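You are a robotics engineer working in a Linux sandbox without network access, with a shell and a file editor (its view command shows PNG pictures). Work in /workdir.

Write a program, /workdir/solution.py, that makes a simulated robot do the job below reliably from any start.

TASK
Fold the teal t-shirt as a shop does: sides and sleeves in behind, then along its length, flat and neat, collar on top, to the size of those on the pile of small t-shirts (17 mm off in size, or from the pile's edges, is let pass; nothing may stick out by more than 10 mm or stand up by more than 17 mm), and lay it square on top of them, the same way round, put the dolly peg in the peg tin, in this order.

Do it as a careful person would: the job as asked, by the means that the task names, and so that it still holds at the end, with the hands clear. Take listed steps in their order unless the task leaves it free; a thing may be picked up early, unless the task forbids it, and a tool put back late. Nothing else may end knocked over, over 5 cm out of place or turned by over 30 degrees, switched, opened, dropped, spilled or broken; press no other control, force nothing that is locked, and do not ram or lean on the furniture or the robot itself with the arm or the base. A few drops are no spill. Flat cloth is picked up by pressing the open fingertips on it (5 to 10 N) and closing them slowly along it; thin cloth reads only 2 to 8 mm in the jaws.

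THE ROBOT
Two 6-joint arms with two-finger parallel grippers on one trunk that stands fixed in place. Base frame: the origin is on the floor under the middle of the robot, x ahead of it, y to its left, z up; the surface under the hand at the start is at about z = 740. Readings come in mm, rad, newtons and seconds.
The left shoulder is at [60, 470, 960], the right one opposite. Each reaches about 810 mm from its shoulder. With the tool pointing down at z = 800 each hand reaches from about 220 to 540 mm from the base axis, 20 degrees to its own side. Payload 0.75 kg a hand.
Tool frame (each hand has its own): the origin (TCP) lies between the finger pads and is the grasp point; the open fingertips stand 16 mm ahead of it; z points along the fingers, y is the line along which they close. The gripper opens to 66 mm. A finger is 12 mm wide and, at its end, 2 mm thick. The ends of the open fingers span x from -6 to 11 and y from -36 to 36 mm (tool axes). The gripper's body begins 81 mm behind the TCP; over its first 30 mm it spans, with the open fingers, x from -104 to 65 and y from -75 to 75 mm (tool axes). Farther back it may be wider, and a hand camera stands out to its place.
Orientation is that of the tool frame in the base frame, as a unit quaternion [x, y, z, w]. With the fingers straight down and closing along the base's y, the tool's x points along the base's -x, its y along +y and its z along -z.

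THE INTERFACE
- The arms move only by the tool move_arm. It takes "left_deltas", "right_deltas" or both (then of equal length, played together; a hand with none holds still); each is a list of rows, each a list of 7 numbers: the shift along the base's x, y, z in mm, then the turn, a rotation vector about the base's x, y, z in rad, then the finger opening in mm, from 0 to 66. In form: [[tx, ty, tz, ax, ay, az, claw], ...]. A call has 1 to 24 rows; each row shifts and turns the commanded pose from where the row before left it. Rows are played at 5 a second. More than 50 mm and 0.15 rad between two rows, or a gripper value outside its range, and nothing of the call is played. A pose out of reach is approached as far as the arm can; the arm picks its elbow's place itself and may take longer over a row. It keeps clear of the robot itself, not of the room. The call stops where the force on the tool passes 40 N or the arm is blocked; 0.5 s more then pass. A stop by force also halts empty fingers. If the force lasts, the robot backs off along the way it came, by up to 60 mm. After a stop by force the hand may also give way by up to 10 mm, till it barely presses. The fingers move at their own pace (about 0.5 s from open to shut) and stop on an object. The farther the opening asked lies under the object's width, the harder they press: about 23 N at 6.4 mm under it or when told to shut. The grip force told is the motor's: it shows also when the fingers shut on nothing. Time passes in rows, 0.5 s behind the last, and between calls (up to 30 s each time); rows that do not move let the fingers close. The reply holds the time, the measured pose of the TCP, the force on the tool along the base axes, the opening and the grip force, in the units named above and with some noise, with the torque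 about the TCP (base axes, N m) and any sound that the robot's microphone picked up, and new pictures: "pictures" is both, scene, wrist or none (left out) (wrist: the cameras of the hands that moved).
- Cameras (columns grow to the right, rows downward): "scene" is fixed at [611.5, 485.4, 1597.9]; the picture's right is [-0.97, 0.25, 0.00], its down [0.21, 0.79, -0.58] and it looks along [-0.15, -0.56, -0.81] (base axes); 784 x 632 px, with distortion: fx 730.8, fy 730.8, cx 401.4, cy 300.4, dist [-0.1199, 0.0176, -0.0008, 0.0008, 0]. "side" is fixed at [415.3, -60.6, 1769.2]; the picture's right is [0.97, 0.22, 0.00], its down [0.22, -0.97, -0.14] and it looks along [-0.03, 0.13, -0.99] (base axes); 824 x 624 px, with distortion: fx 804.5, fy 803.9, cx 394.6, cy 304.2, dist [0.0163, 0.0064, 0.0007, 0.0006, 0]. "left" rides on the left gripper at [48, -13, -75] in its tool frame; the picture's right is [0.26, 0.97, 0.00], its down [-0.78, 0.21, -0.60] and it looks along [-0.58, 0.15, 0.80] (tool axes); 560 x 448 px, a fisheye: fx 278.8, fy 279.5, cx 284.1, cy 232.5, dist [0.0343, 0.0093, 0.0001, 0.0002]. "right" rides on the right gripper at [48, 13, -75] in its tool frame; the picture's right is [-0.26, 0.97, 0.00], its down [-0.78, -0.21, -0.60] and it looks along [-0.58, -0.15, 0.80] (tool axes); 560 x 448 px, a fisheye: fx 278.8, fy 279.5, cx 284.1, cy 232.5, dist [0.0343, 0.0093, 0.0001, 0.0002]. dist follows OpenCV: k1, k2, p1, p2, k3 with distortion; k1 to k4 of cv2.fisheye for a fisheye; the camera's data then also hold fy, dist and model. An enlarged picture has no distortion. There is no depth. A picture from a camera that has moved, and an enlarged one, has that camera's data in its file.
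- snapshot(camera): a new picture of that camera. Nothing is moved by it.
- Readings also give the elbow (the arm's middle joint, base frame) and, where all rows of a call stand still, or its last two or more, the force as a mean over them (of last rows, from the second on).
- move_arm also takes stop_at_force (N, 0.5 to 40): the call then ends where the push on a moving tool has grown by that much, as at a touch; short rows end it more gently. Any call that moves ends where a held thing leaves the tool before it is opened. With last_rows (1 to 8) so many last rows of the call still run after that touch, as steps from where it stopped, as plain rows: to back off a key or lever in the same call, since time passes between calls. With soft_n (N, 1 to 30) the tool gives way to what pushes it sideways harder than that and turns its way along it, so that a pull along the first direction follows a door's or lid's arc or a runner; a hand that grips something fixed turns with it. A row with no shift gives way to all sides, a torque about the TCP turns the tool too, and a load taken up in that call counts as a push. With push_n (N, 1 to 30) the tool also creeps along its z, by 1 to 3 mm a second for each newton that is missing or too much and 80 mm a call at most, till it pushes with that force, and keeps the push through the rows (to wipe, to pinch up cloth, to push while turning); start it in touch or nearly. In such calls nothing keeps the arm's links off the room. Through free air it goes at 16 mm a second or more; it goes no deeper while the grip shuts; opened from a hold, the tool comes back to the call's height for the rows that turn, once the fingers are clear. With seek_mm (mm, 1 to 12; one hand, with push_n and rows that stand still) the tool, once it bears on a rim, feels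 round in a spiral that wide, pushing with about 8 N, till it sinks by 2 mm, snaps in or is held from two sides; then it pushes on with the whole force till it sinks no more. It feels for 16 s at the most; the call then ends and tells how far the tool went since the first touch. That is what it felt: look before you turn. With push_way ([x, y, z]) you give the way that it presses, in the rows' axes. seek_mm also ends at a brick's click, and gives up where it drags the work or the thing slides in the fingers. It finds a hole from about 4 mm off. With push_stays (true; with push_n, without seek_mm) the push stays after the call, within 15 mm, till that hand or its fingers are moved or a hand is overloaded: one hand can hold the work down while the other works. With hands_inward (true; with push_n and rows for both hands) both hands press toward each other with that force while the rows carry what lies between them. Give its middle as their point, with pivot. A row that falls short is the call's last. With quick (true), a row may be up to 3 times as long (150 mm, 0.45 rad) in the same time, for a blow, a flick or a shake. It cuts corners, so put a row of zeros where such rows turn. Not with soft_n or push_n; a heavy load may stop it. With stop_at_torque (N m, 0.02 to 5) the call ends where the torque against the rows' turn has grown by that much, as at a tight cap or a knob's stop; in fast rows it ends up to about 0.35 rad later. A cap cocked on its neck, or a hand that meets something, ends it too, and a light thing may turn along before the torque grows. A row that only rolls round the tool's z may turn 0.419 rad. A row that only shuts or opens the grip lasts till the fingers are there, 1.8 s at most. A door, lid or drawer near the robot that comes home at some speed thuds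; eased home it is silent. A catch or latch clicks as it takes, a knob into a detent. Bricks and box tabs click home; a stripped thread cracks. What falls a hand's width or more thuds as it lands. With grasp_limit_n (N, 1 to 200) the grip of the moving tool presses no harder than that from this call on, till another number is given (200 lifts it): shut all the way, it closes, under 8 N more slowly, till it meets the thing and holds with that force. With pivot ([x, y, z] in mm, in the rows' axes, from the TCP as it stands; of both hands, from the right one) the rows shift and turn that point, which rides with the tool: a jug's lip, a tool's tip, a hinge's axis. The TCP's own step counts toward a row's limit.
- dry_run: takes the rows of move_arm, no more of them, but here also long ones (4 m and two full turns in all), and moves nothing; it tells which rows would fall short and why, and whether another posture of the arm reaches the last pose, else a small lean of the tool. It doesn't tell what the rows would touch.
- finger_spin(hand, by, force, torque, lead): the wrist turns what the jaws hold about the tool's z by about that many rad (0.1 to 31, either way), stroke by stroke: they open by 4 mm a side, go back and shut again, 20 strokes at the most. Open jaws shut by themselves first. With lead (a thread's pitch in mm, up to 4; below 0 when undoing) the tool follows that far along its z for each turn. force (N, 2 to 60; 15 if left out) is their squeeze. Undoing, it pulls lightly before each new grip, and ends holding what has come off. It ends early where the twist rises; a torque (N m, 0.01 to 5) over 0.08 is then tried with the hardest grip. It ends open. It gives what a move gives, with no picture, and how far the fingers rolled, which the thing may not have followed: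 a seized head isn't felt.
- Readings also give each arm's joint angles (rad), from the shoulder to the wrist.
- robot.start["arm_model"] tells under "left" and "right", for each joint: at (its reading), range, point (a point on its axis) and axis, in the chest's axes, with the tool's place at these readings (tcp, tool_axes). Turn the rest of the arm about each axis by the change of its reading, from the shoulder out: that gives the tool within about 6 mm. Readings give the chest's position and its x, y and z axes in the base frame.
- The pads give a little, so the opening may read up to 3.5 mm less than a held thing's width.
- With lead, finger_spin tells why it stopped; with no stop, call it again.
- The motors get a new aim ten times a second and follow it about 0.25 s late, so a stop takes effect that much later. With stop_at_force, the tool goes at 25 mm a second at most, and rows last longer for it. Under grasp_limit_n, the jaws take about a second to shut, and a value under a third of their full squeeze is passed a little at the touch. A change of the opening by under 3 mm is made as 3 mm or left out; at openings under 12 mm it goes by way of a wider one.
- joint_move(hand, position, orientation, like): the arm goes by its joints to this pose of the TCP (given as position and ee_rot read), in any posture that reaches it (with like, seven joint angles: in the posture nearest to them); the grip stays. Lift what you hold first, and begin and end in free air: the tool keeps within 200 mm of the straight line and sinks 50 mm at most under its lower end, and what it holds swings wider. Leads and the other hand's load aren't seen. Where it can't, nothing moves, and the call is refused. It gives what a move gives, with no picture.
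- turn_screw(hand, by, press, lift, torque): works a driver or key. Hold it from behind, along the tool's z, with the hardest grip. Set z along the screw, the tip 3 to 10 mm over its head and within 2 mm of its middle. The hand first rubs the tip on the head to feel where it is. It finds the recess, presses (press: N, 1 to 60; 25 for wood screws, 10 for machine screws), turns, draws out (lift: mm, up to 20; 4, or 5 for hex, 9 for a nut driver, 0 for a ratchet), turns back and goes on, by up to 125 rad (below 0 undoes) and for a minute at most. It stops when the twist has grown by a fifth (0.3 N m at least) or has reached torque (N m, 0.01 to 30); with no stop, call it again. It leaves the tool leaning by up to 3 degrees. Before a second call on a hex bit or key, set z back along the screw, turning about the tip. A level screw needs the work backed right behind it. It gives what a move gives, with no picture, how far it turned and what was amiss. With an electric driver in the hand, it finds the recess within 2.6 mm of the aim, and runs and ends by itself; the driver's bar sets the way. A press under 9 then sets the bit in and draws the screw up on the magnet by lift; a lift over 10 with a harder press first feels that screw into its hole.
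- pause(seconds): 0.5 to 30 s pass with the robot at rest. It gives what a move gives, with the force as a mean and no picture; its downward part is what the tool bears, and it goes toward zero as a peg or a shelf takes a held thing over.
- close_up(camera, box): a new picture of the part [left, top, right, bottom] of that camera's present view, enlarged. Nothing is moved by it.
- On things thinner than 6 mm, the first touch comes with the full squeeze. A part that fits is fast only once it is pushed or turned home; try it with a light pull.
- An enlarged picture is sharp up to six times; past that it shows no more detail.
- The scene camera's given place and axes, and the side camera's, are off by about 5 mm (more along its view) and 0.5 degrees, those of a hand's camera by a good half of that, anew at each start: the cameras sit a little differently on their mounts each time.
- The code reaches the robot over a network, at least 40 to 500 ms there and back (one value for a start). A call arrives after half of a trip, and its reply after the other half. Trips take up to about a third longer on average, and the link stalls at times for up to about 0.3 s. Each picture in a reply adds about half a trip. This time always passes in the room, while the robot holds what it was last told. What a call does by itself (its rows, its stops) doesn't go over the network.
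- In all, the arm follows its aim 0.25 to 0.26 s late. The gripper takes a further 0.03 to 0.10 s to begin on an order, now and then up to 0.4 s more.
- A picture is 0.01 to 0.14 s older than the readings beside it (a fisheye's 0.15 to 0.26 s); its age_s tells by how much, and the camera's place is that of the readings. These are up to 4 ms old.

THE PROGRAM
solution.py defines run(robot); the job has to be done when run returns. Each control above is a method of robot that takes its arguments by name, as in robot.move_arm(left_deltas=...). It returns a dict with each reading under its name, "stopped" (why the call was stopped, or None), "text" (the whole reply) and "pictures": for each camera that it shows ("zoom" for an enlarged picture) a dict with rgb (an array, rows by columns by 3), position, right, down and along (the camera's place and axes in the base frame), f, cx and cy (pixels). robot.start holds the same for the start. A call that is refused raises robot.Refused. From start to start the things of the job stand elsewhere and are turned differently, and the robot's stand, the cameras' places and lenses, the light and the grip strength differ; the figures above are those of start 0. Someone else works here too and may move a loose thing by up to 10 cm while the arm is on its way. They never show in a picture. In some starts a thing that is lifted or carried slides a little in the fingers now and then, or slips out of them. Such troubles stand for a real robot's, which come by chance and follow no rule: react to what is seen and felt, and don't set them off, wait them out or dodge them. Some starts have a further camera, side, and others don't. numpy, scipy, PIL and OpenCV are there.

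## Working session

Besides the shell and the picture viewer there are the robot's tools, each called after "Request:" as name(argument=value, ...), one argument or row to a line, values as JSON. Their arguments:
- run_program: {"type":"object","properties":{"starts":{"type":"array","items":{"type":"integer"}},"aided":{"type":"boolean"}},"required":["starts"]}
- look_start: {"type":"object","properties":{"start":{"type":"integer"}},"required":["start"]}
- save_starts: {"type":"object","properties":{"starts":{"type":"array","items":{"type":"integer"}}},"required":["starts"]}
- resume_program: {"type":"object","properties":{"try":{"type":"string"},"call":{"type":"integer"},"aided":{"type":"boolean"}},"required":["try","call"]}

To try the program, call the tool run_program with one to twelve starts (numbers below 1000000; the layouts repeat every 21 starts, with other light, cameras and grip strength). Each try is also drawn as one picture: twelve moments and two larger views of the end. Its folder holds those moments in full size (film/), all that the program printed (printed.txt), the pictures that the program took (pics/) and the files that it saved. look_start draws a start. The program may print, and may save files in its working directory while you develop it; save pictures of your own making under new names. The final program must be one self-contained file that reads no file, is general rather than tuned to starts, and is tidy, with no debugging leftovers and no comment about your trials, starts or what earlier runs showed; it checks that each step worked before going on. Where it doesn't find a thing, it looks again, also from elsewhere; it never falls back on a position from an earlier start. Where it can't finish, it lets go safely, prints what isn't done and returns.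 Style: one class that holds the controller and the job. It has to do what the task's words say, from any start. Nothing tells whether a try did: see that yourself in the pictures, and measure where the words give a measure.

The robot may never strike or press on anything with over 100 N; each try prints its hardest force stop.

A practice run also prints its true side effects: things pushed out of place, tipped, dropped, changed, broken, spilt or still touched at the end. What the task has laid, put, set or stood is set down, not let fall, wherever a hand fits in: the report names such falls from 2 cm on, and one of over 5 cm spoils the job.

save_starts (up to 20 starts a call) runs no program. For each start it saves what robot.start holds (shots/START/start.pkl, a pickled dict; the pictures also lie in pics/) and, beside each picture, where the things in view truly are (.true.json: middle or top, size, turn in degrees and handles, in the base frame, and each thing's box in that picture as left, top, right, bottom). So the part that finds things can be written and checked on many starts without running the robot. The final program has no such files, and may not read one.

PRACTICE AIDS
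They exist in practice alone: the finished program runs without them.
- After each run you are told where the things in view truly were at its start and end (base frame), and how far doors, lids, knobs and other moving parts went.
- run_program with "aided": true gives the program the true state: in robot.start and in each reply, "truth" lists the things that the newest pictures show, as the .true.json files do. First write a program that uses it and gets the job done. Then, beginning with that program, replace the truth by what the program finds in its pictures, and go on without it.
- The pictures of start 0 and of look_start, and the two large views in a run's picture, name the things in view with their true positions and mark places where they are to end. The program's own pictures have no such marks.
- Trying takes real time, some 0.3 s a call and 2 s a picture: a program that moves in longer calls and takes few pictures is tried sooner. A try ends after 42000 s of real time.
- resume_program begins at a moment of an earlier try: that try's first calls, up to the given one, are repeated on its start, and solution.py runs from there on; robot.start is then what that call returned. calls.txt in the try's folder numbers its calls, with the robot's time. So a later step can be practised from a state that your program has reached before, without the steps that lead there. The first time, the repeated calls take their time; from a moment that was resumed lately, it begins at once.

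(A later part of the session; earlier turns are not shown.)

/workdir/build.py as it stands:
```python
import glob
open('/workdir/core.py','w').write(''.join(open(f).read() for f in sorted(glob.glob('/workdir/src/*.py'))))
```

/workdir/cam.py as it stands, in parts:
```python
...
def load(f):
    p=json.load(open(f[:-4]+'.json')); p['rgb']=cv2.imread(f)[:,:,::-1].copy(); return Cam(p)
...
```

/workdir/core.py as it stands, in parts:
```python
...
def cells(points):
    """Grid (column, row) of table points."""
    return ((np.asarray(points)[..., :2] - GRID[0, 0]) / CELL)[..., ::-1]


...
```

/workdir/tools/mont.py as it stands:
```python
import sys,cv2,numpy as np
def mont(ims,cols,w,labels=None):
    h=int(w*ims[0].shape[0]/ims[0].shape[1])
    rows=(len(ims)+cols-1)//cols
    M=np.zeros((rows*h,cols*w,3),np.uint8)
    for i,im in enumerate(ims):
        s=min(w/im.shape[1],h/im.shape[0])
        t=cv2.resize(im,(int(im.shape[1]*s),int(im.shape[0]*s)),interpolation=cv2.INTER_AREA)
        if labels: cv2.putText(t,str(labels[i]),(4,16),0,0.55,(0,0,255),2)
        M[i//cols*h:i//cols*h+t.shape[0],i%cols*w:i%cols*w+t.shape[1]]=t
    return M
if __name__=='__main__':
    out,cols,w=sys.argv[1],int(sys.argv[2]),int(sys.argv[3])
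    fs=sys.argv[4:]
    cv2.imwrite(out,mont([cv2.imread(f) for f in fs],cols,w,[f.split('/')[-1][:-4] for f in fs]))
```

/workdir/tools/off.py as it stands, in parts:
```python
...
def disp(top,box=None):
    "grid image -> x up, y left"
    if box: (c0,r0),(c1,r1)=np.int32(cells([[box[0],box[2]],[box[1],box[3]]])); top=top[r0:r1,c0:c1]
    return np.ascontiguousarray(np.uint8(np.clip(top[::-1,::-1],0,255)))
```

View /workdir/a.png

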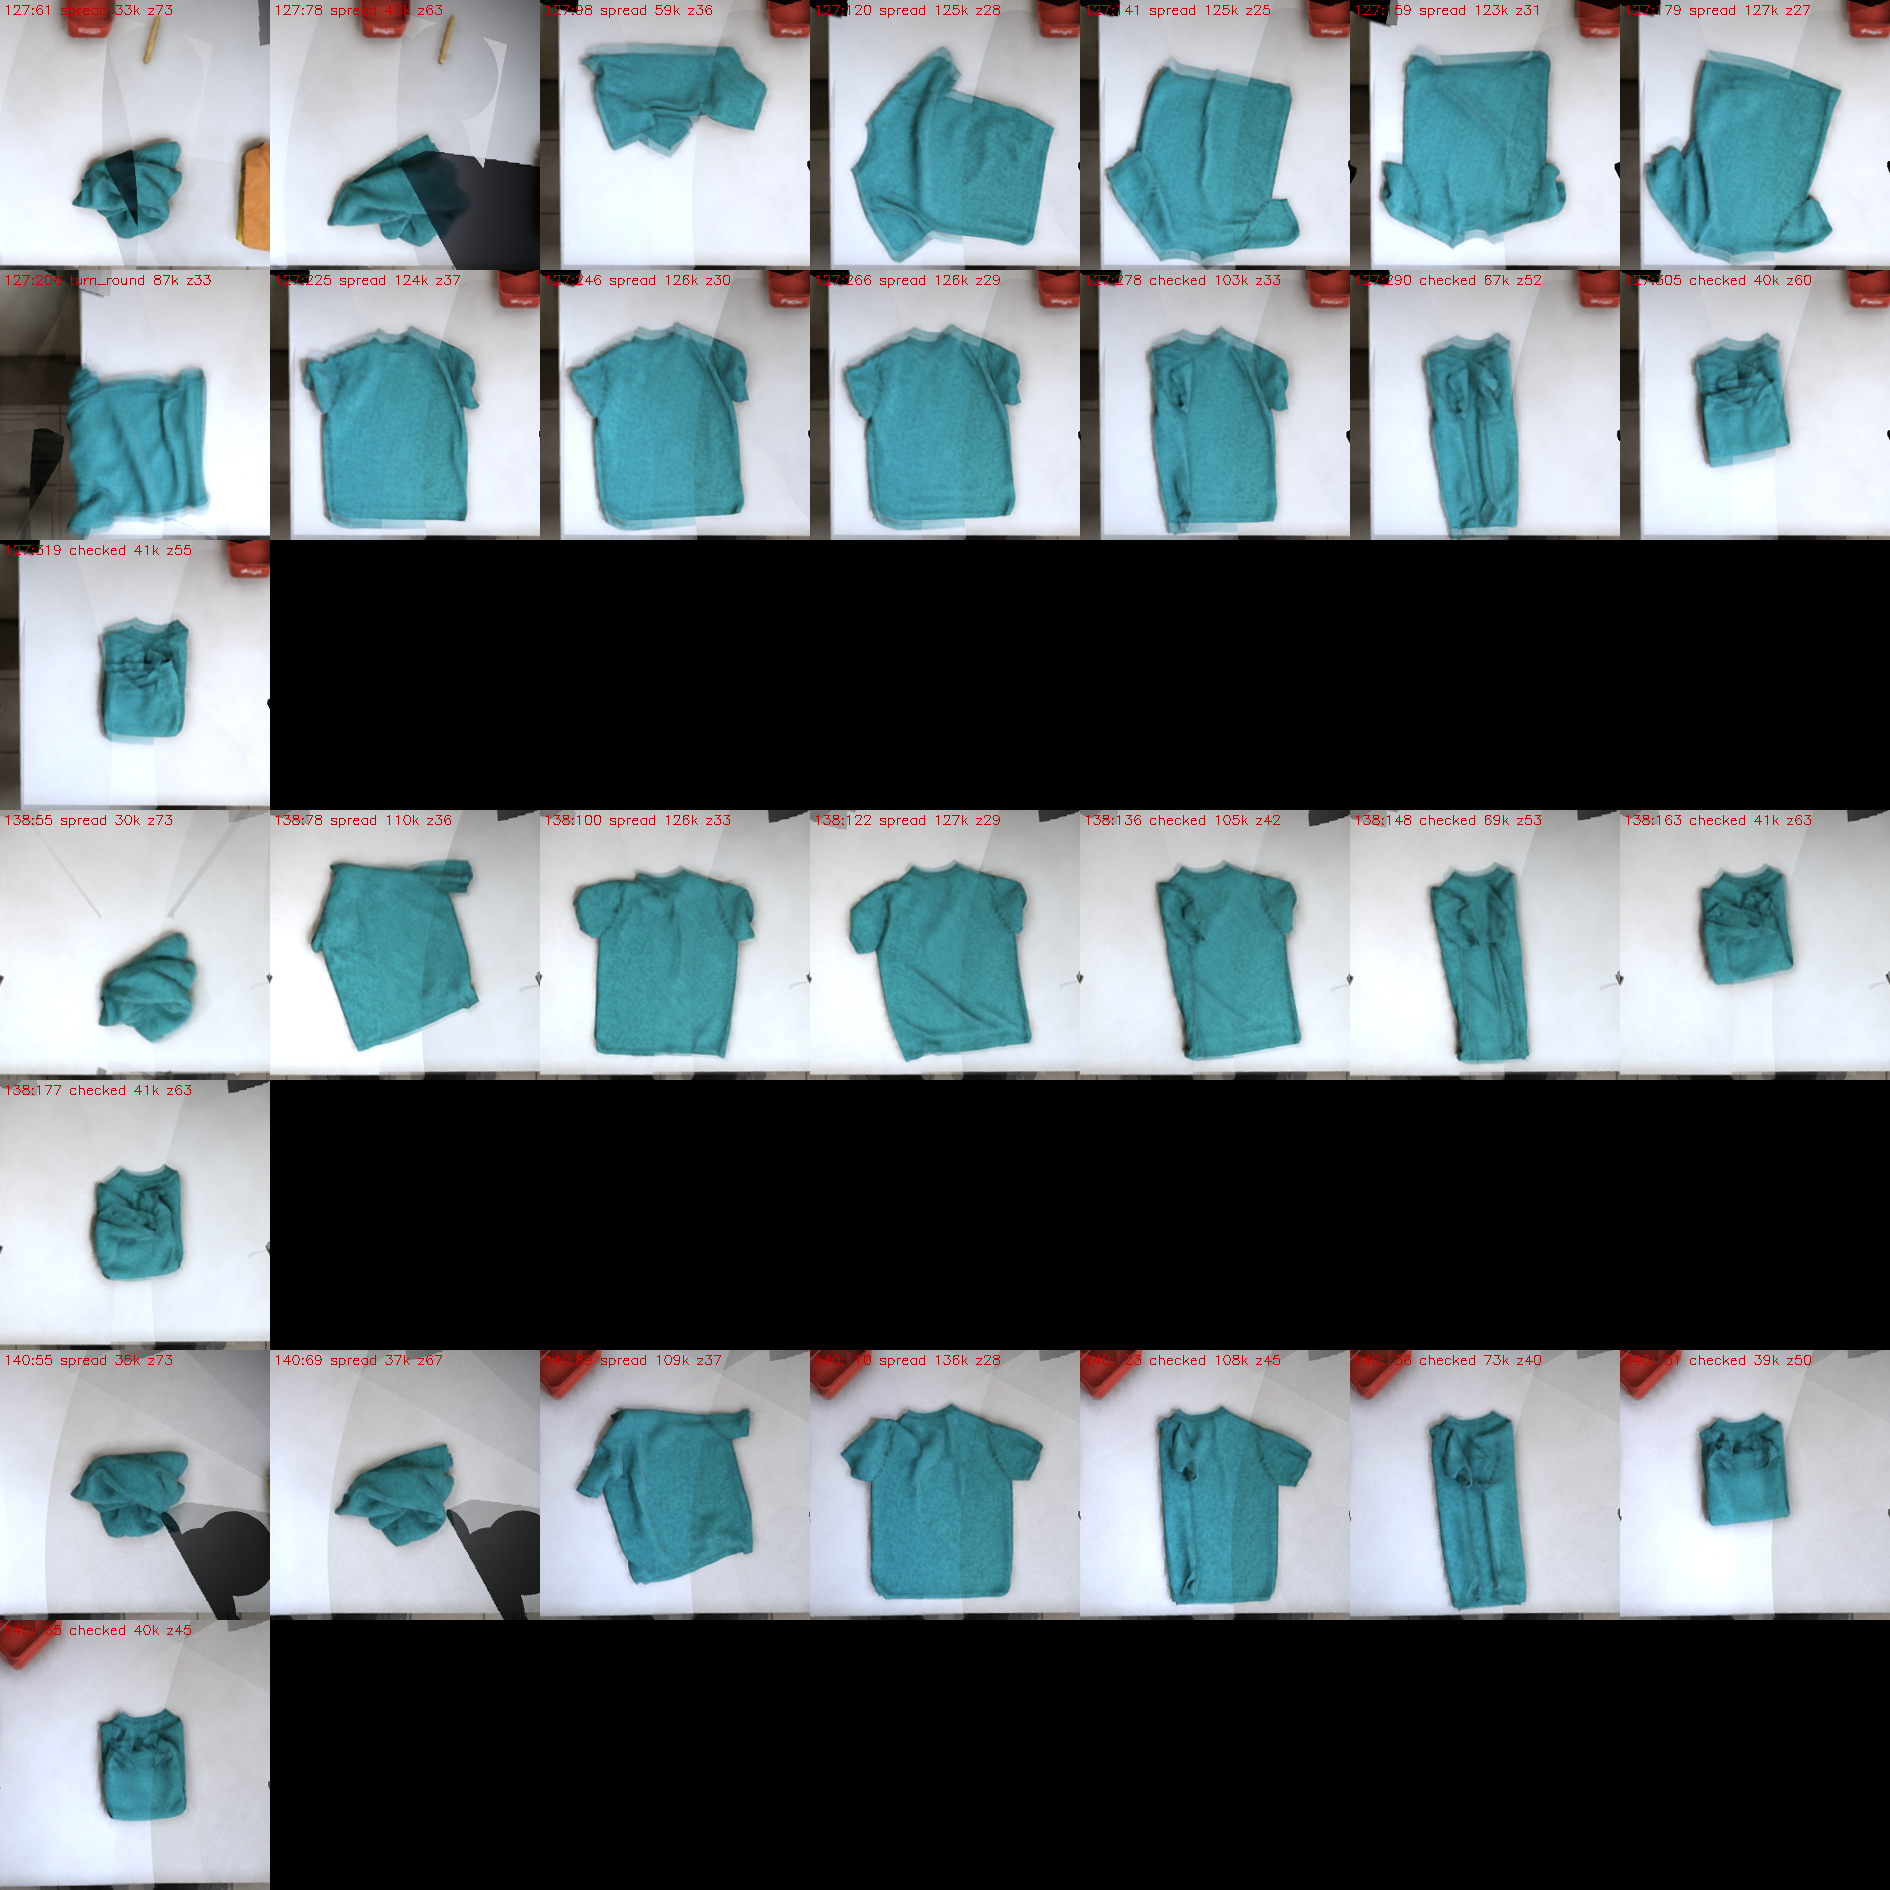

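View /workdir/b.png

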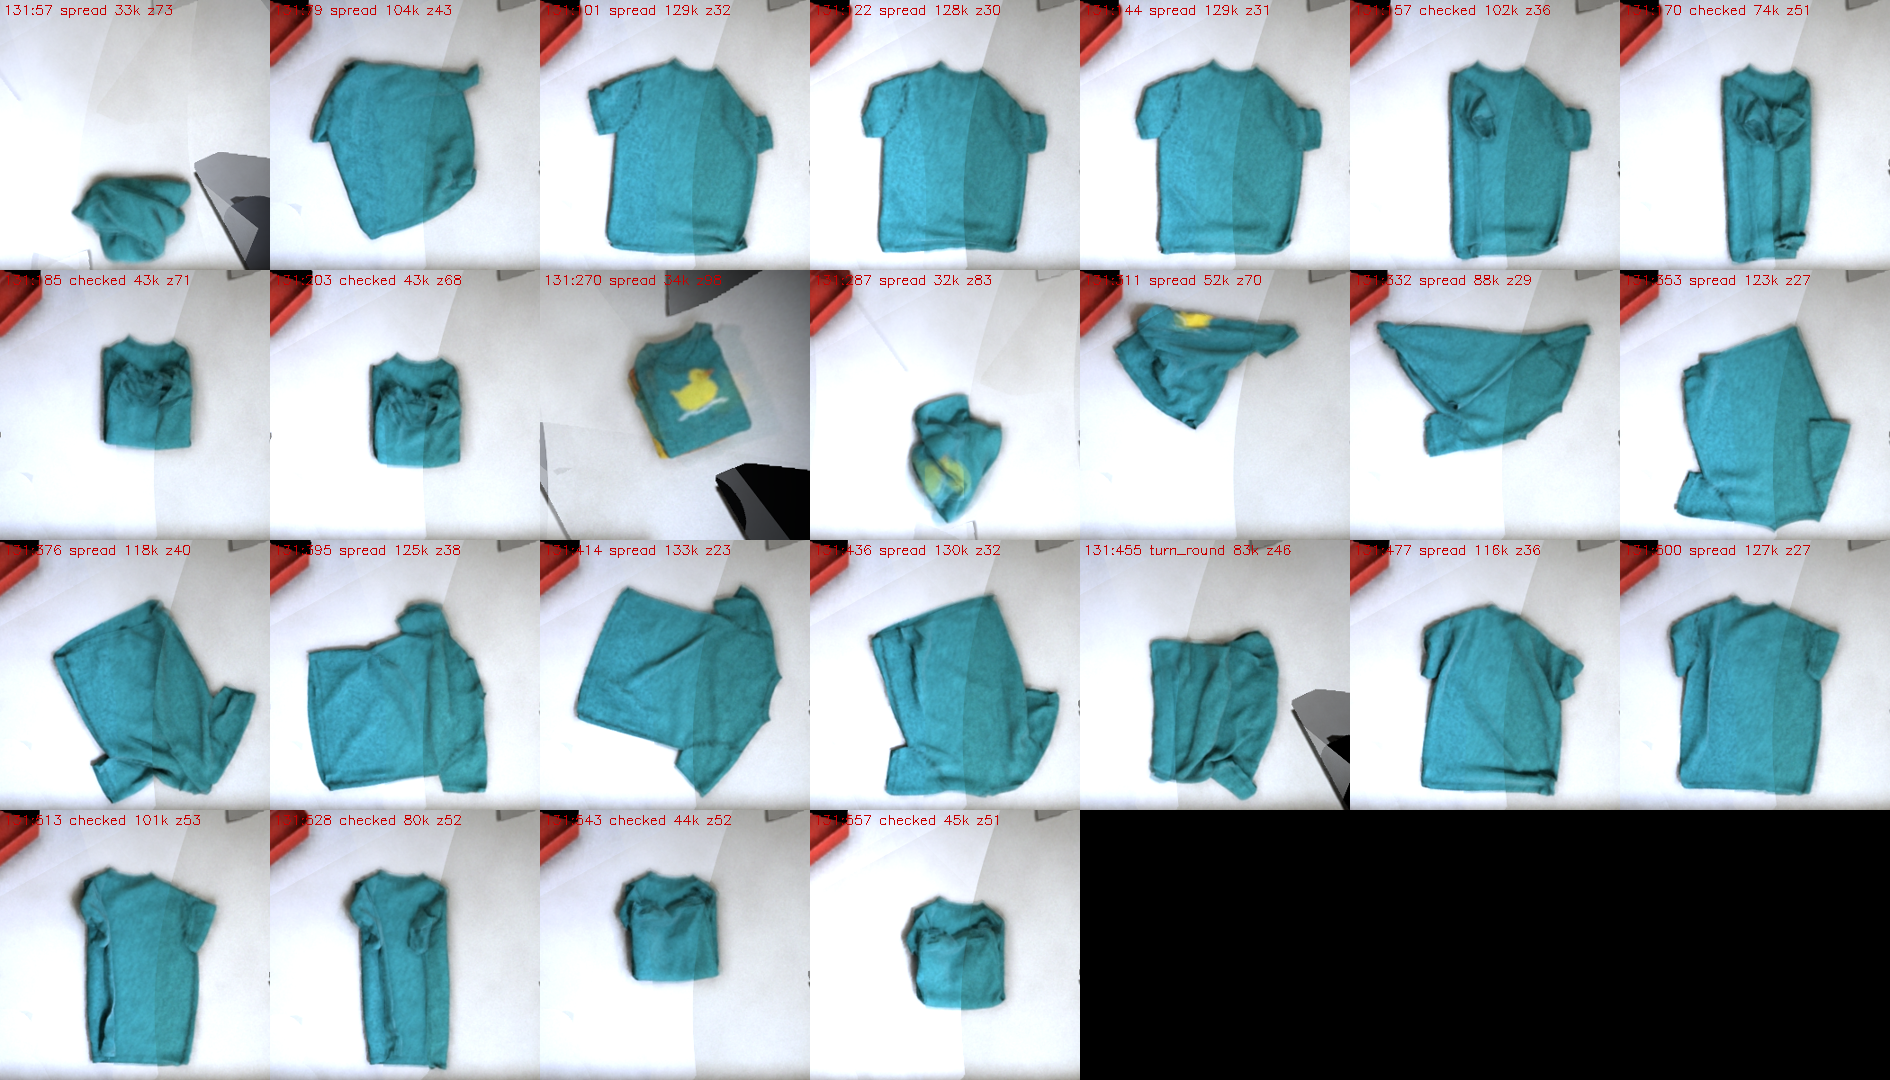

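```bash
cd /workdir; cat tools/off.py; for s in 126 127 130 131 133 134 137 138 139 140 141 143; do echo "--- $s"; grep -E "^SQ|SIDES|REPORT folded|LYING|NUDGE|TIDY" runs/042_start$s/out.txt | sed 's/in old frame.*//; s/slab.*//' | cut -c1-150 | head -24;  grep "REPORT on" runs/042_start$s/out.txt | sed 's/.* z //; s/slab.*//' | awk '{printf "%.0f/%.0f ", $1,$2} END {print ""}'; done
```

```text
import sys; sys.path.insert(0,'/workdir'); sys.path.insert(0,'/workdir/tools')
import build
from core import *
import pickle, glob, time, os
from mont import mont
np.set_printoptions(precision=1,suppress=True,linewidth=200)
def replay(run,cls=ShirtFolder):
    """yields (folder, entry, name, picture)"""
    log=pickle.load(open(run+'/log.pkl','rb')); F=cls(Bag(start=log[0])); F.truth={}; F.log=log
    for e in log:
        if 'left_position' in e: F.reply=e
        for t in e.get('truth',[]) or []: F.truth[t['name']]={**F.truth.get(t['name'],{}),**t}
        for n,p in e['pics'].items():
            if not os.path.exists(run+'/'+p['file']): continue
            p=dict(p); p['rgb']=cv2.imread(run+'/'+p['file'])[:,:,::-1].copy(); yield F,e,n,p
def disp(top,box=None):
    "grid image -> x up, y left"
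    if box: (c0,r0),(c1,r1)=np.int32(cells([[box[0],box[2]],[box[1],box[3]]])); top=top[r0:r1,c0:c1]
    return np.ascontiguousarray(np.uint8(np.clip(top[::-1,::-1],0,255)))
--- 126
   SIDES [89.6 86.3] 
   SIDES [86.2 98.1] [ -62.6 -135.6] 
SQ [256.4  19.6] -11.7 [ -13.6 -118.8] [424.8 110.7] size [438.5 229.4] width 210.5
SQ [255.6  13.8] -11.2 [ -13.5 -117.5] [412.8 108.5] size [426.3 226. ] width 204.6
SQ [483.7 -26.4] -6.5 [-119.  -119.8] [118.9 112.2] size [237.9 231.9] width 211.8
REPORT folded com [-16.   8.] neck [125.  31.] [[-91, -102], [106, -88], [106, 130], [-120, 103]] z 12.0 59.0 
LYING
TIDY False
18/54 
--- 127
   SIDES [94.4 89.2] 
   SIDES [83.  85.2] [-79.9 -87.1] 
SQ [230.7  -5.1] 6.1 [  4.8 -89. ] [413.2  90. ] size [408.5 178.9] width 170.1
SQ [485.7 -25. ] -2.9 [-111.8  -90. ] [139.5  91.8] size [251.3 181.7] width 175.7
REPORT folded com [1. 0.] neck [138. -20.] [[-106, -72], [132, -86], [120, 97], [-98, 83]] z 13.0 55.0 
LYING [[-7, 5], [8, 5], [11, -11], [-10, -11]] over [ 3.7 -1.   1.9 -2.7] size [223.5 182.4] 0.908
NUDGE [-66.4  37.1] [ 8.8 25.8]
LYING [[-4, 9], [7, 9], [4, 4], [-1, 4]] over [-2.5 -6.   0.2  2.7] size [223.  182.5] 0.921
NUDGE [ 65.8 -38.5] [ -7.5 -23. ]
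LYING [[7, -12], [-3, -11], [1, 2], [3, 2]] over [-1.3  7.   0.3 -5.1] size [228.2 181.3] 0.911
NUDGE [65.  36.7] [-6.1 26.5]
LYING [[11, -4], [-4, -4], [4, 3], [4, 3]] over [-1.5 -1.8  5.   2. ] size [227.9 185.1] 0.913
LYING [[11, -4], [-2, -4], [6, 1], [3, 1]] over [-0.5 -1.4  7.  -1. ] size [231.7 183.9] 0.908
TIDY True
17/56 17/53 16/52 15/54 13/44 
--- 130
   SIDES [88.8 90.5] 
   SIDES [88.4 92.2] [-88.5 -93.6] 
SQ [242.3   6. ] -0.3 [ -3.9 -95.7] [435.3  98.1] size [439.2 193.7] width 182.8
SQ [487.6 -22.6] 0.4 [-107.8  -93.6] [116.6  94.2] size [224.3 187.8] width 184.3
REPORT folded com [-8. -0.] neck [109.  -2.] [[-94, -86], [88, -95], [96, 93], [-98, 88]] z 13.0 45.0 
LYING [[-10, 3], [1, 3], [-10, 10], [0, 10]] over [ -2.7  -1.9 -14.5   2.5] size [209.2 180.8] 0.864
NUDGE [49.5 51.4] [25.1 -2.8]
LYING [[10, -7], [2, -8], [-7, 16], [20, 15]] over [-3.   2.5 -4.1  3. ] size [213.8 175.8] 0.892
NUDGE [-44.   55.6] [-36.1 -11.2]
LYING [[-10, 4], [-2, 4], [-7, 7], [-5, 7]] over [ -2.2  -5.6 -12.6  -1.9] size [213.9 176.2] 0.907
NUDGE [49.5 51.9] [25.  -3.7]
LYING [[11, -5], [-2, -5], [-6, 14], [16, 14]] over [-3.5 -1.1 -1.1  2.1] size [214.7 174.4] 0.916
NUDGE [-46.4  55.5] [-31.2 -11. ]
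LYING [[-8, 3], [-2, 4], [-5, 4], [-6, 4]] over [ -0.9  -6.  -11.6  -2.1] size [213.8 177.9] 0.911
NUDGE [50.5 51.9] [23.  -3.7]
LYING [[11, -4], [-1, -5], [-6, 13], [16, 13]] over [-3.5 -2.1  0.7  1.2] size [215.4 174.3] 0.918
NUDGE [-46.2  55.1] [-31.6 -10.2]
LYING [[-5, 3], [-2, 3], [-3, 3], [-4, 3]] over [-2.3 -6.6 -9.1 -1.7] size [214.5 177.8] 0.942
TIDY True
18/57 17/53 17/52 16/51 16/52 16/51 14/42 
--- 131
   SIDES [89.6 90.2] 
   SIDES [87.  97.5] [ -81.5 -100.7] 
SQ [229.4 -34.4] 1.0 [  0.4 -97.5] [425.   97.9] size [424.6 195.4] width 190.2
SQ [487.8 -25.9] 0.4 [-112.  -100.1] [122.5 100.2] size [234.5 200.3] width 194.4
REPORT folded com [-10.  -3.] neck [118. -10.] [[-102, -98], [110, -89], [109, 92], [-101, 92]] z 13.0 68.0 
LYING [[4, -2], [-2, -2], [-2, 5], [4, 5]] over [-0.9 -8.8 -1.  11.5] size [221.7 191.4] 0.905
LYING [[9, -4], [-1, -4], [3, 2], [4, 2]] over [-1.7 -7.   4.6 10.5] size [228.7 189.7] 0.920
LYING [[8, -3], [-1, -3], [3, 3], [4, 3]] over [-1.7 -7.   4.6 10.5] size [228.5 189.8] 0.919
LYING [[10, -4], [-1, -4], [3, 4], [6, 4]] over [-1.6 -7.   5.3 10.1] size [229.3 189.3] 0.919
TIDY False
   SIDES [87.2 89.1] 
   SIDES [ 86.5 106.8] [ -92.1 -101.9] 
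SQ [243.2 -30.3] 6.9 [  -7.9 -108.4] [429.7 113.1] size [437.6 221.5] width 199.1
SQ [486.  -27.9] 4.9 [-116.3 -110.2] [122.5 114.1] size [238.8 224.3] width 207.4
REPORT folded com [-12.   1.] neck [117. -17.] [[-110, -92], [86, -100], [110, 84], [-101, 87]] z 14.0 51.0 
LYING [[-4, 4], [9, 4], [-2, 8], [6, 8]] over [-5.  -5.5 -2.  -1.4] size [220.1 177.7] 0.894
NUDGE [-62.9 -38.6] [  1.8 -22.7]
LYING [[-8, 4], [14, 4], [9, -9], [-3, -8]] over [-3.9 -4.   0.7 -5. ] size [216.9 179.9] 0.892
NUDGE [-50.8 -54.5] [-22.5   8.9]
LYING [[-15, 4], [11, 5], [2, -8], [-6, -7]] over [ 0.6 -3.2 -2.8 -5.9] size [220.4 178.7] 0.885
NUDGE [46.8 51.7] [30.5 -3.3]
LYING [[-2, -2], [9, -2], [-5, 3], [11, 3]] over [-3.6 -0.4  1.2 -8.5] size [222.8 175.6] 0.893
NUDGE [-48.8  51.5] [-26.4  -3. ]
LYING [[-11, 2], [6, 3], [2, -5], [-6, -5]] over [ 1.7 -4.8 -2.2 -5.6] size [222.4 176.6] 0.895
17/43 13/37 13/37 13/36 18/53 16/45 16/43 16/42 15/42 15/43 13/37 
--- 133
   SIDES [90.4 90.2] 
   SIDES [93.6 93. ] [-96.7 -95.5] 
SQ [263.9   0.5] 1.5 [  -5.3 -100.6] [433.2  96.2] size [438.5 196.8] width 188.5
SQ [479.8 -24.6] 1.4 [-110.  -100.6] [112.9 101.7] size [222.9 202.3] width 196.7
REPORT folded com [-10.   6.] neck [108.   5.] [[-101, -91], [83, -91], [103, 85], [-90, 97]] z 13.0 44.0 
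LYING [[-30, -4], [-14, -4], [-27, -1], [-17, 0]] over [ 17.2  -0.1 -18.4  -9. ] size [225.5 176.3] 0.886
NUDGE [34.3 46. ] [47.5  6.8]
LYING [[-9, -12], [-15, -12], [-22, 6], [-1, 5]] over [ 15.    3.4 -10.1  -8. ] size [227.5 174.3] 0.897
NUDGE [52.7 37.9] [18.6 24.2]
LYING [[-6, -9], [-11, -10], [-19, 9], [2, 8]] over [13.3  2.3 -6.7 -5.8] size [229.  172.7] 0.895
NUDGE [54.5 39.2] [14.9 21.5]
LYING [[1, -7], [-9, -7], [-17, 15], [9, 15]] over [12.4 -0.6 -2.1 -1.5] size [232.8 172.5] 0.889
NUDGE [-68.6 -34.8] [ 13.1 -30.4]
LYING [[-7, -6], [-1, -6], [-3, -12], [-5, -12]] over [  5.9  -0.4  -3.9 -12.8] size [230.5 174.9] 0.899
NUDGE [-64.3  36.6] [ 4.7 26.8]
LYING [[-8, -5], [-1, -5], [-9, -4], [0, -4]] over [  6.6  -1.5  -5.7 -12.8] size [226.8 171.6] 0.909
NUDGE [51.7 43.2] [20.5 13.6]
LYING [[-2, -7], [-1, -7], [-5, -4], [1, -4]] over [  5.5  -0.9   0.7 -11.3] size [232.3 174. ] 0.909
TIDY True
17/46 17/49 17/54 17/57 15/43 15/43 13/38 
--- 134
   SIDES [90.4 89.1] 
   SIDES [87.  93.4] [-85.1 -94.3] 
SQ [260.6   5.4] 2.3 [ -2.9 -93.1] [437.1  94.1] size [440.  187.2] width 182.8
SQ [484.7 -16. ] 1.8 [-112.4  -94. ] [116.6  94.5] size [229.  188.5] width 183.5
REPORT folded com [-8. -1.] neck [110.   2.] [[-103, -85], [102, -84], [105, 86], [-91, 91]] z 13.0 49.0 
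LYING [[-2, -7], [-12, -7], [-8, 3], [-5, 3]] over [ -6.1   5.4 -16.2  -4.3] size [204.3 182.8] 0.869
NUDGE [ 48.6 -53.1] [26.7  6.1]
LYING [[-6, -1], [3, -1], [-3, 1], [0, 2]] over [ -7.5   1.  -11.7  -6.4] size [210.6 178.7] 0.886
NUDGE [51.8 48.3] [20.4  3.4]
LYING [[5, -7], [-2, -7], [-3, 4], [6, 4]] over [-7.1  2.5 -2.4 -6.3] size [213.6 176.7] 0.899
NUDGE [64.9 39.7] [-5.7 20.6]
LYING [[9, -2], [-4, -2], [-1, 6], [6, 7]] over [-7.4 -2.9 -1.2 -0.4] size [214.8 181.4] 0.923
NUDGE [-62.7 -39.7] [  1.5 -20.6]
LYING [[6, -2], [-2, -3], [9, -7], [-5, -7]] over [-4.3 -2.9 -2.9 -4.4] size [218.4 179.3] 0.913
NUDGE [-50.1 -53.4] [-23.8   6.8]
LYING [[0, -4], [-4, -4], [0, -3], [-4, -3]] over [-2.4 -1.1 -6.8 -6.5] size [217.  178.1] 0.921
LYING [[-2, -2], [-4, -2], [2, -4], [-7, -4]] over [ 0.6 -1.2 -5.2 -4.4] size [221.4 180.7] 0.931
TIDY True
19/58 18/54 17/54 17/53 16/49 16/47 14/43 
--- 137
   SIDES [88.5 88.6] 
   SIDES [84.  90.6] [-82.5 -91. ] 
SQ [242.1  -6. ] 1.7 [  0.4 -90. ] [427.  91.] size [426.6 181. ] width 177.5
SQ [490.4 -13.9] -0.0 [-110.3  -98.1] [117.4  97.9] size [227.7 196. ] width 191.2
REPORT folded com [-4.  2.] neck [119.  -2.] [[-105, -77], [105, -85], [111, 76], [-98, 91]] z 12.0 40.0 
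LYING [[-15, 6], [-2, 6], [-11, 9], [-6, 10]] over [11.7 -5.  -6.4  3.4] size [231.5 182.5] 0.910
NUDGE [46.3 52.4] [31.4 -4.8]
LYING [[4, -3], [-3, -4], [-12, 18], [13, 17]] over [10.1 -0.7  2.1  1.5] size [233.9 182.8] 0.906
NUDGE [-66.5 -33.2] [  8.9 -33.7]
LYING [[-2, -5], [7, -5], [9, -15], [-4, -16]] over [-0.7  4.  -1.5 -5. ] size [221.9 185.7] 0.928
NUDGE [-63.8  34.2] [ 3.6 31.7]
LYING [[-5, 0], [7, 0], [-1, -5], [3, -5]] over [-1.  -2.5 -1.5 -3.1] size [225.7 181.9] 0.914
NUDGE [-56.3  41.7] [-11.5  16.7]
LYING [[-8, 4], [8, 4], [-3, -4], [3, -4]] over [ 0.1 -5.7 -1.6 -3.1] size [228.6 178.9] 0.908
NUDGE [50.8 52. ] [22.4 -4.1]
LYING [[2, -2], [7, -2], [-2, 0], [11, 0]] over [-1.8 -2.5  4.1 -5.1] size [228.5 178.5] 0.913
NUDGE [-48.9  49.6] [-26.1   0.7]
LYING [[-7, 3], [7, 3], [3, -8], [-4, -7]] over [ 3.3 -3.8 -0.4 -3. ] size [227.2 181.3] 0.927
TIDY True
18/47 17/48 16/43 16/44 16/45 15/43 13/37 
--- 138
   SIDES [94.8 88.8] 
   SIDES [70.8 93.1] [-77.9 -92. ] 
SQ [251.7 -32.3] 9.1 [ -2.1 -93.1] [424.8  91.3] size [426.9 184.4] width 176.2
SQ [483.6  -9.9] 1.4 [-114.2  -96.9] [124.7 100.7] size [238.9 197.6] width 188.4
REPORT folded com [-13.  -5.] neck [113. -12.] [[-97, -92], [112, -91], [96, 90], [-111, 80]] z 13.0 63.0 
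LYING [[7, -8], [5, -8], [5, -4], [7, -4]] over [-6.9 13.2 -1.9 -5.3] size [213.8 192.5] 0.914
NUDGE [65.7 39. ] [-7.4 22. ]
LYING [[13, -2], [2, -2], [9, -2], [6, -2]] over [-6.3  7.  -0.2  3.5] size [218.6 196.1] 0.931
NUDGE [-50.4 -51.1] [-23.3   2.3]
LYING [[11, -4], [-1, -4], [3, 0], [7, 0]] over [-4.3  8.4 -0.3  1.7] size [219.3 195.2] 0.942
NUDGE [-51.2  49.7] [-21.7   0.5]
LYING [[4, 1], [-1, 1], [3, -2], [1, -2]] over [-3.6  7.1 -4.   1.5] size [220.5 195.1] 0.942
LYING [[6, 0], [-2, 0], [4, -2], [0, -2]] over [-4.9  7.1 -0.8  0.2] size [223.2 193.8] 0.946
TIDY True
18/57 17/56 16/43 15/43 14/39 
--- 139
   SIDES [102.7  84.3] 
   SIDES [73.4 94. ] [-66.9 -92. ] 
SQ [296.  186.4] -11.9 [  2.4 -90.5] [412.3  91.1] size [409.9 181.6] width 174.3
SQ [488.3  84.6] -2.7 [-121.5  -94.1] [116.6  91.5] size [238.1 185.6] width 174.5
REPORT folded com [-8. -6.] neck [127.   2.] [[-76, -108], [117, -96], [139, 55], [-99, 83]] z 15.0 65.0 
LYING [[-14, -17], [10, -16], [-2, -34], [-3, -33]] over [ -7.5  26.5  -7.9 -18.4] size [213.8 190.5] 0.787
NUDGE [-62.9  22. ] [ 1.6 48. ]
LYING [[-12, -18], [4, -18], [-9, -22], [1, -22]] over [-0.3 23.3 -7.  -9.5] size [218.6 199.7] 0.799
NUDGE [-61.2  30.4] [-1.7 39.2]
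LYING [[8, -26], [-9, -33], [-35, 25], [34, 17]] over [ 5.3 21.9 -7.6  3.4] size [218.9 206.4] 0.791
NUDGE [-34.5  55.5] [-47.1  -9.4]
LYING [[-2, -30], [-20, -33], [-34, 11], [11, 8]] over [  5.5  22.1 -12.6  -6. ] size [213.4 200.4] 0.833
NUDGE [59.9 22.1] [ 3.7 47.9]
LYING [[1, -32], [-23, -35], [-34, 10], [12, 8]] over [  6.   22.3 -12.2  -6. ] size [212.8 201.1] 0.836
NUDGE [62.2 22. ] [-0.3 48. ]
LYING [[-4, -29], [-19, -32], [-34, 10], [11, 7]] over [  6.   22.6 -12.2  -6. ] size [212.8 201.1] 0.835
NUDGE [58.4 22.2] [ 6.2 47.6]
LYING [[0, -32], [-22, -35], [-34, 10], [11, 7]] over [  5.5  22.1 -12.6  -6. ] size [213.8 199.7] 0.833
LYING [[0, -32], [-23, -35], [-34, 10], [12, 8]] over [  5.5  22.1 -12.6  -6. ] size [213.7 199.7] 0.833
NUDGE [62. 22.] [ 0. 48.]
LYING [[1, -32], [-23, -35], [-35, 12], [13, 9]] over [  5.5  22.2 -12.7  -6. ] size [212.9 201.3] 0.837
NUDGE [62.2 22. ] [-0.3 48. ]
LYING [[-2, -31], [-20, -34], [-35, 12], [13, 9]] over [  5.5  22.2 -12.7  -6.1] size [213.1 201.4] 0.836
NUDGE [60.4 22. ] [ 2.7 47.9]
18/57 17/55 17/54 17/56 17/56 17/56 17/56 17/56 17/56 17/56 17/56 17/56 17/56 17/56 
--- 140
   SIDES [88.7 92.2] 
   SIDES [84.1 91.1] [-86.9 -88.8] 
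SQ [238.8  -3. ] 4.6 [  2.2 -93.4] [424.3  91.3] size [422.1 184.7] width 177.4
SQ [478.5 -20.4] 2.4 [-111.5  -91.3] [122.9  92.3] size [234.3 183.5] width 180.3
REPORT folded com [-9. -4.] neck [116. -10.] [[-103, -88], [111, -86], [98, 88], [-104, 78]] z 13.0 45.0 
LYING [[-6, 0], [0, 0], [-9, 5], [2, 5]] over [ 0.7 -3.3 -9.8 -3.6] size [216.9 176.3] 0.903
NUDGE [51.8 50.2] [20.3 -0.4]
LYING [[9, -7], [-3, -8], [-8, 9], [14, 9]] over [ 1.  -0.8  2.3 -5.3] size [220.3 172.9] 0.905
NUDGE [-47.   53.7] [-30.   -7.4]
LYING [[-7, 2], [-2, 2], [-7, 3], [-1, 3]] over [ 3.  -7.3 -7.6 -3.9] size [221.4 174.3] 0.911
NUDGE [51.4 51.5] [21.1 -2.9]
LYING [[9, -5], [-4, -5], [-7, 9], [12, 9]] over [ 1.3 -3.1  3.1 -4. ] size [222.9 174. ] 0.913
NUDGE [-48.9  54. ] [-26.3  -8.1]
LYING [[-5, 1], [-3, 1], [-5, 1], [-2, 1]] over [ 4.4 -6.1 -5.2 -4.5] size [224.5 175.1] 0.903
LYING [[-2, 0], [-2, 0], [-4, 1], [0, 1]] over [ 3.1 -5.6 -3.5 -5. ] size [225.7 175.5] 0.924
TIDY True
18/54 17/53 17/51 16/52 16/50 13/35 
--- 141
   SIDES [88.6 89.7] 
   SIDES [87.7 93.7] [-87.3 -94.9] 
SQ [254.2  -7.6] 3.0 [ -0.3 -96.4] [426.6  95.2] size [426.9 191.6] width 184.5
SQ [482.4 -21. ] 0.8 [-112.6  -94. ] [124.1  92.4] size [236.7 186.4] width 183.0
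REPORT folded com [-14.   6.] neck [112.  -1.] [[-110, -83], [89, -92], [104, 97], [-107, 94]] z 12.0 54.0 
LYING [[-36, 11], [8, 15], [-16, -2], [-12, 1]] over [ 8.5 -6.3 -1.7  0.9] size [233.9 182. ] 0.896
NUDGE [34.2 53.5] [47.6 -6.1]
LYING [[20, -10], [-2, -11], [-9, 19], [27, 17]] over [ 0.8  5.9  9.1 -3. ] size [224.6 179.4] 0.920
NUDGE [-35.8  56.6] [-45.6 -11.5]
LYING [[-12, 4], [0, 4], [-5, -1], [-7, -1]] over [ 8.7 -3.2  1.4 -3.3] size [235.9 180.4] 0.873
NUDGE [48.1 51.7] [27.8 -3.4]
LYING [[18, -10], [-8, -11], [-9, 15], [20, 14]] over [ 0.5  3.8  7.1 -6.7] size [226.3 180.3] 0.912
NUDGE [-44.   55.3] [-35.9 -10.6]
LYING [[-2, 0], [-7, 0], [-4, 3], [-5, 3]] over [ 6.4  0.9  3.3 -0.2] size [237.6 185.8] 0.869
NUDGE [ 51.5 -50.1] [20.9  0.3]
LYING [[-4, 4], [5, 4], [5, -5], [-4, -5]] over [ 3.3 -0.5  8.2 -0.1] size [234.5 186.2] 0.885
LYING [[-1, 2], [2, 2], [7, -6], [-6, -6]] over [ 4.5  0.5  7.  -0.3] size [236.7 186.5] 0.892
TIDY True
16/42 15/48 14/38 13/38 13/38 13/38 11/31 
--- 143
   SIDES [90.2 88.7] 
   SIDES [89.1 91.1] [-88.9 -92. ] 
SQ [264.   -9.4] 2.3 [ -2.7 -94.2] [428.   93.6] size [430.7 187.8] width 181.5
SQ [485.8 -22.2] -0.2 [-109.9  -94. ] [115.7  93.9] size [225.6 187.9] width 183.5
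REPORT folded com [-10.  -1.] neck [108.   7.] [[-102, -87], [91, -93], [105, 92], [-99, 90]] z 13.0 52.0 
LYING [[-23, 4], [6, 5], [-10, -4], [-6, -3]] over [ 2.2  4.6 -8.1 -6.6] size [220. 184.] 0.925
NUDGE [41.8 51.4] [40.2 -2.7]
LYING [[13, -16], [-13, -16], [-9, 5], [9, 5]] over [-0.4  8.9 -2.6 -5.2] size [218.8 180. ] 0.942
NUDGE [67.  34.1] [-10.   31.8]
LYING [[7, -2], [-6, -1], [-5, 7], [7, 7]] over [ 0.5 -0.1 -2.   3.2] size [223.6 186.5] 0.935
NUDGE [-65.  -39.3] [  6.  -21.4]
LYING [[-2, 1], [2, 1], [1, -8], [-1, -8]] over [-8.6  4.7 -1.1 -2.2] size [218.  186.8] 0.932
NUDGE [-62.3  39. ] [ 0.7 22. ]
LYING [[2, -1], [-3, -1], [-1, -3], [0, -3]] over [-5.3  0.4 -0.3 -1.1] size [220.5 185.4] 0.931
LYING [[-1, 2], [2, 2], [1, -4], [0, -4]] over [-6.8  1.8  0.6 -1.2] size [219.8 186.9] 0.934
TIDY True
16/40 15/43 15/48 14/37 14/37 12/31 
```

```bash
cd /workdir; cat > tools/t1.py <<'E'
from off import *
ims=[];lab=[]
for f in ['126/m096','126/m118','126/m241','131/m101','131/m500','127/m266','138/m122','139/m139']:
    c=pickle.load(open(f'runs/042_start{f}.pkl','rb')); im=c.top[:,:,::-1].copy()
    print(f,{k:v for k,v in c.truth.items() if k in('own_corners','neck')})
    for i,q in enumerate(c.truth['own_corners']): cv2.circle(im,np.int32(cells(q)).tolist(),2,[(0,0,255),(0,255,255),(255,0,255),(255,0,0),(0,0,0),(255,255,255),(0,0,0),(255,255,255)][i],-1)
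    y=c.centre[1]; ims.append(cv2.resize(disp(im,(220,740,y-260,y+260)),(470,470),interpolation=cv2.INTER_CUBIC)); lab.append(f)
print(c.truth.keys())
cv2.imwrite('a.png',mont(ims,4,470,lab))
E
rm -f a.png; python tools/t1.py; ls runs/*/m*.pkl | wc -l
```

```text
126/m096 {'own_corners': [[285.0, -152.0, 742.0], [296.0, 144.0, 753.0], [592.0, 168.0, 741.0], [608.0, -127.0, 758.0]], 'neck': [686.0, -20.0, 742.0]}
126/m118 {'own_corners': [[301.0, -166.0, 742.0], [294.0, 111.0, 750.0], [606.0, 130.0, 741.0], [623.0, -155.0, 760.0]], 'neck': [685.0, -8.0, 742.0]}
126/m241 {'own_corners': [[283.0, -129.0, 744.0], [306.0, 156.0, 747.0], [622.0, 123.0, 741.0], [597.0, -178.0, 759.0]], 'neck': [686.0, -53.0, 742.0]}
131/m101 {'own_corners': [[266.0, -164.0, 754.0], [266.0, 144.0, 744.0], [612.0, 179.0, 747.0], [547.0, -188.0, 743.0]], 'neck': [658.0, -50.0, 742.0]}
131/m500 {'own_corners': [[250.0, -110.0, 749.0], [271.0, 148.0, 742.0], [564.0, 161.0, 741.0], [610.0, -150.0, 755.0]], 'neck': [667.0, 5.0, 744.0]}
127/m266 {'own_corners': [[267.0, -134.0, 747.0], [270.0, 128.0, 742.0], [592.0, 182.0, 741.0], [569.0, -148.0, 741.0]], 'neck': [673.0, 19.0, 742.0]}
138/m122 {'own_corners': [[286.0, -181.0, 750.0], [252.0, 78.0, 742.0], [567.0, 186.0, 741.0], [579.0, -174.0, 741.0]], 'neck': [672.0, 22.0, 742.0]}
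139/m139 {'own_corners': [[311.0, -20.0, 752.0], [334.0, 267.0, 742.0], [645.0, 281.0, 745.0], [621.0, -67.0, 741.0]], 'neck': [732.0, 124.0, 742.0]}
dict_keys(['name', 'centre', 'corners', 'top_z', 'own_corners', 'lies_open', 'neck'])
715
```

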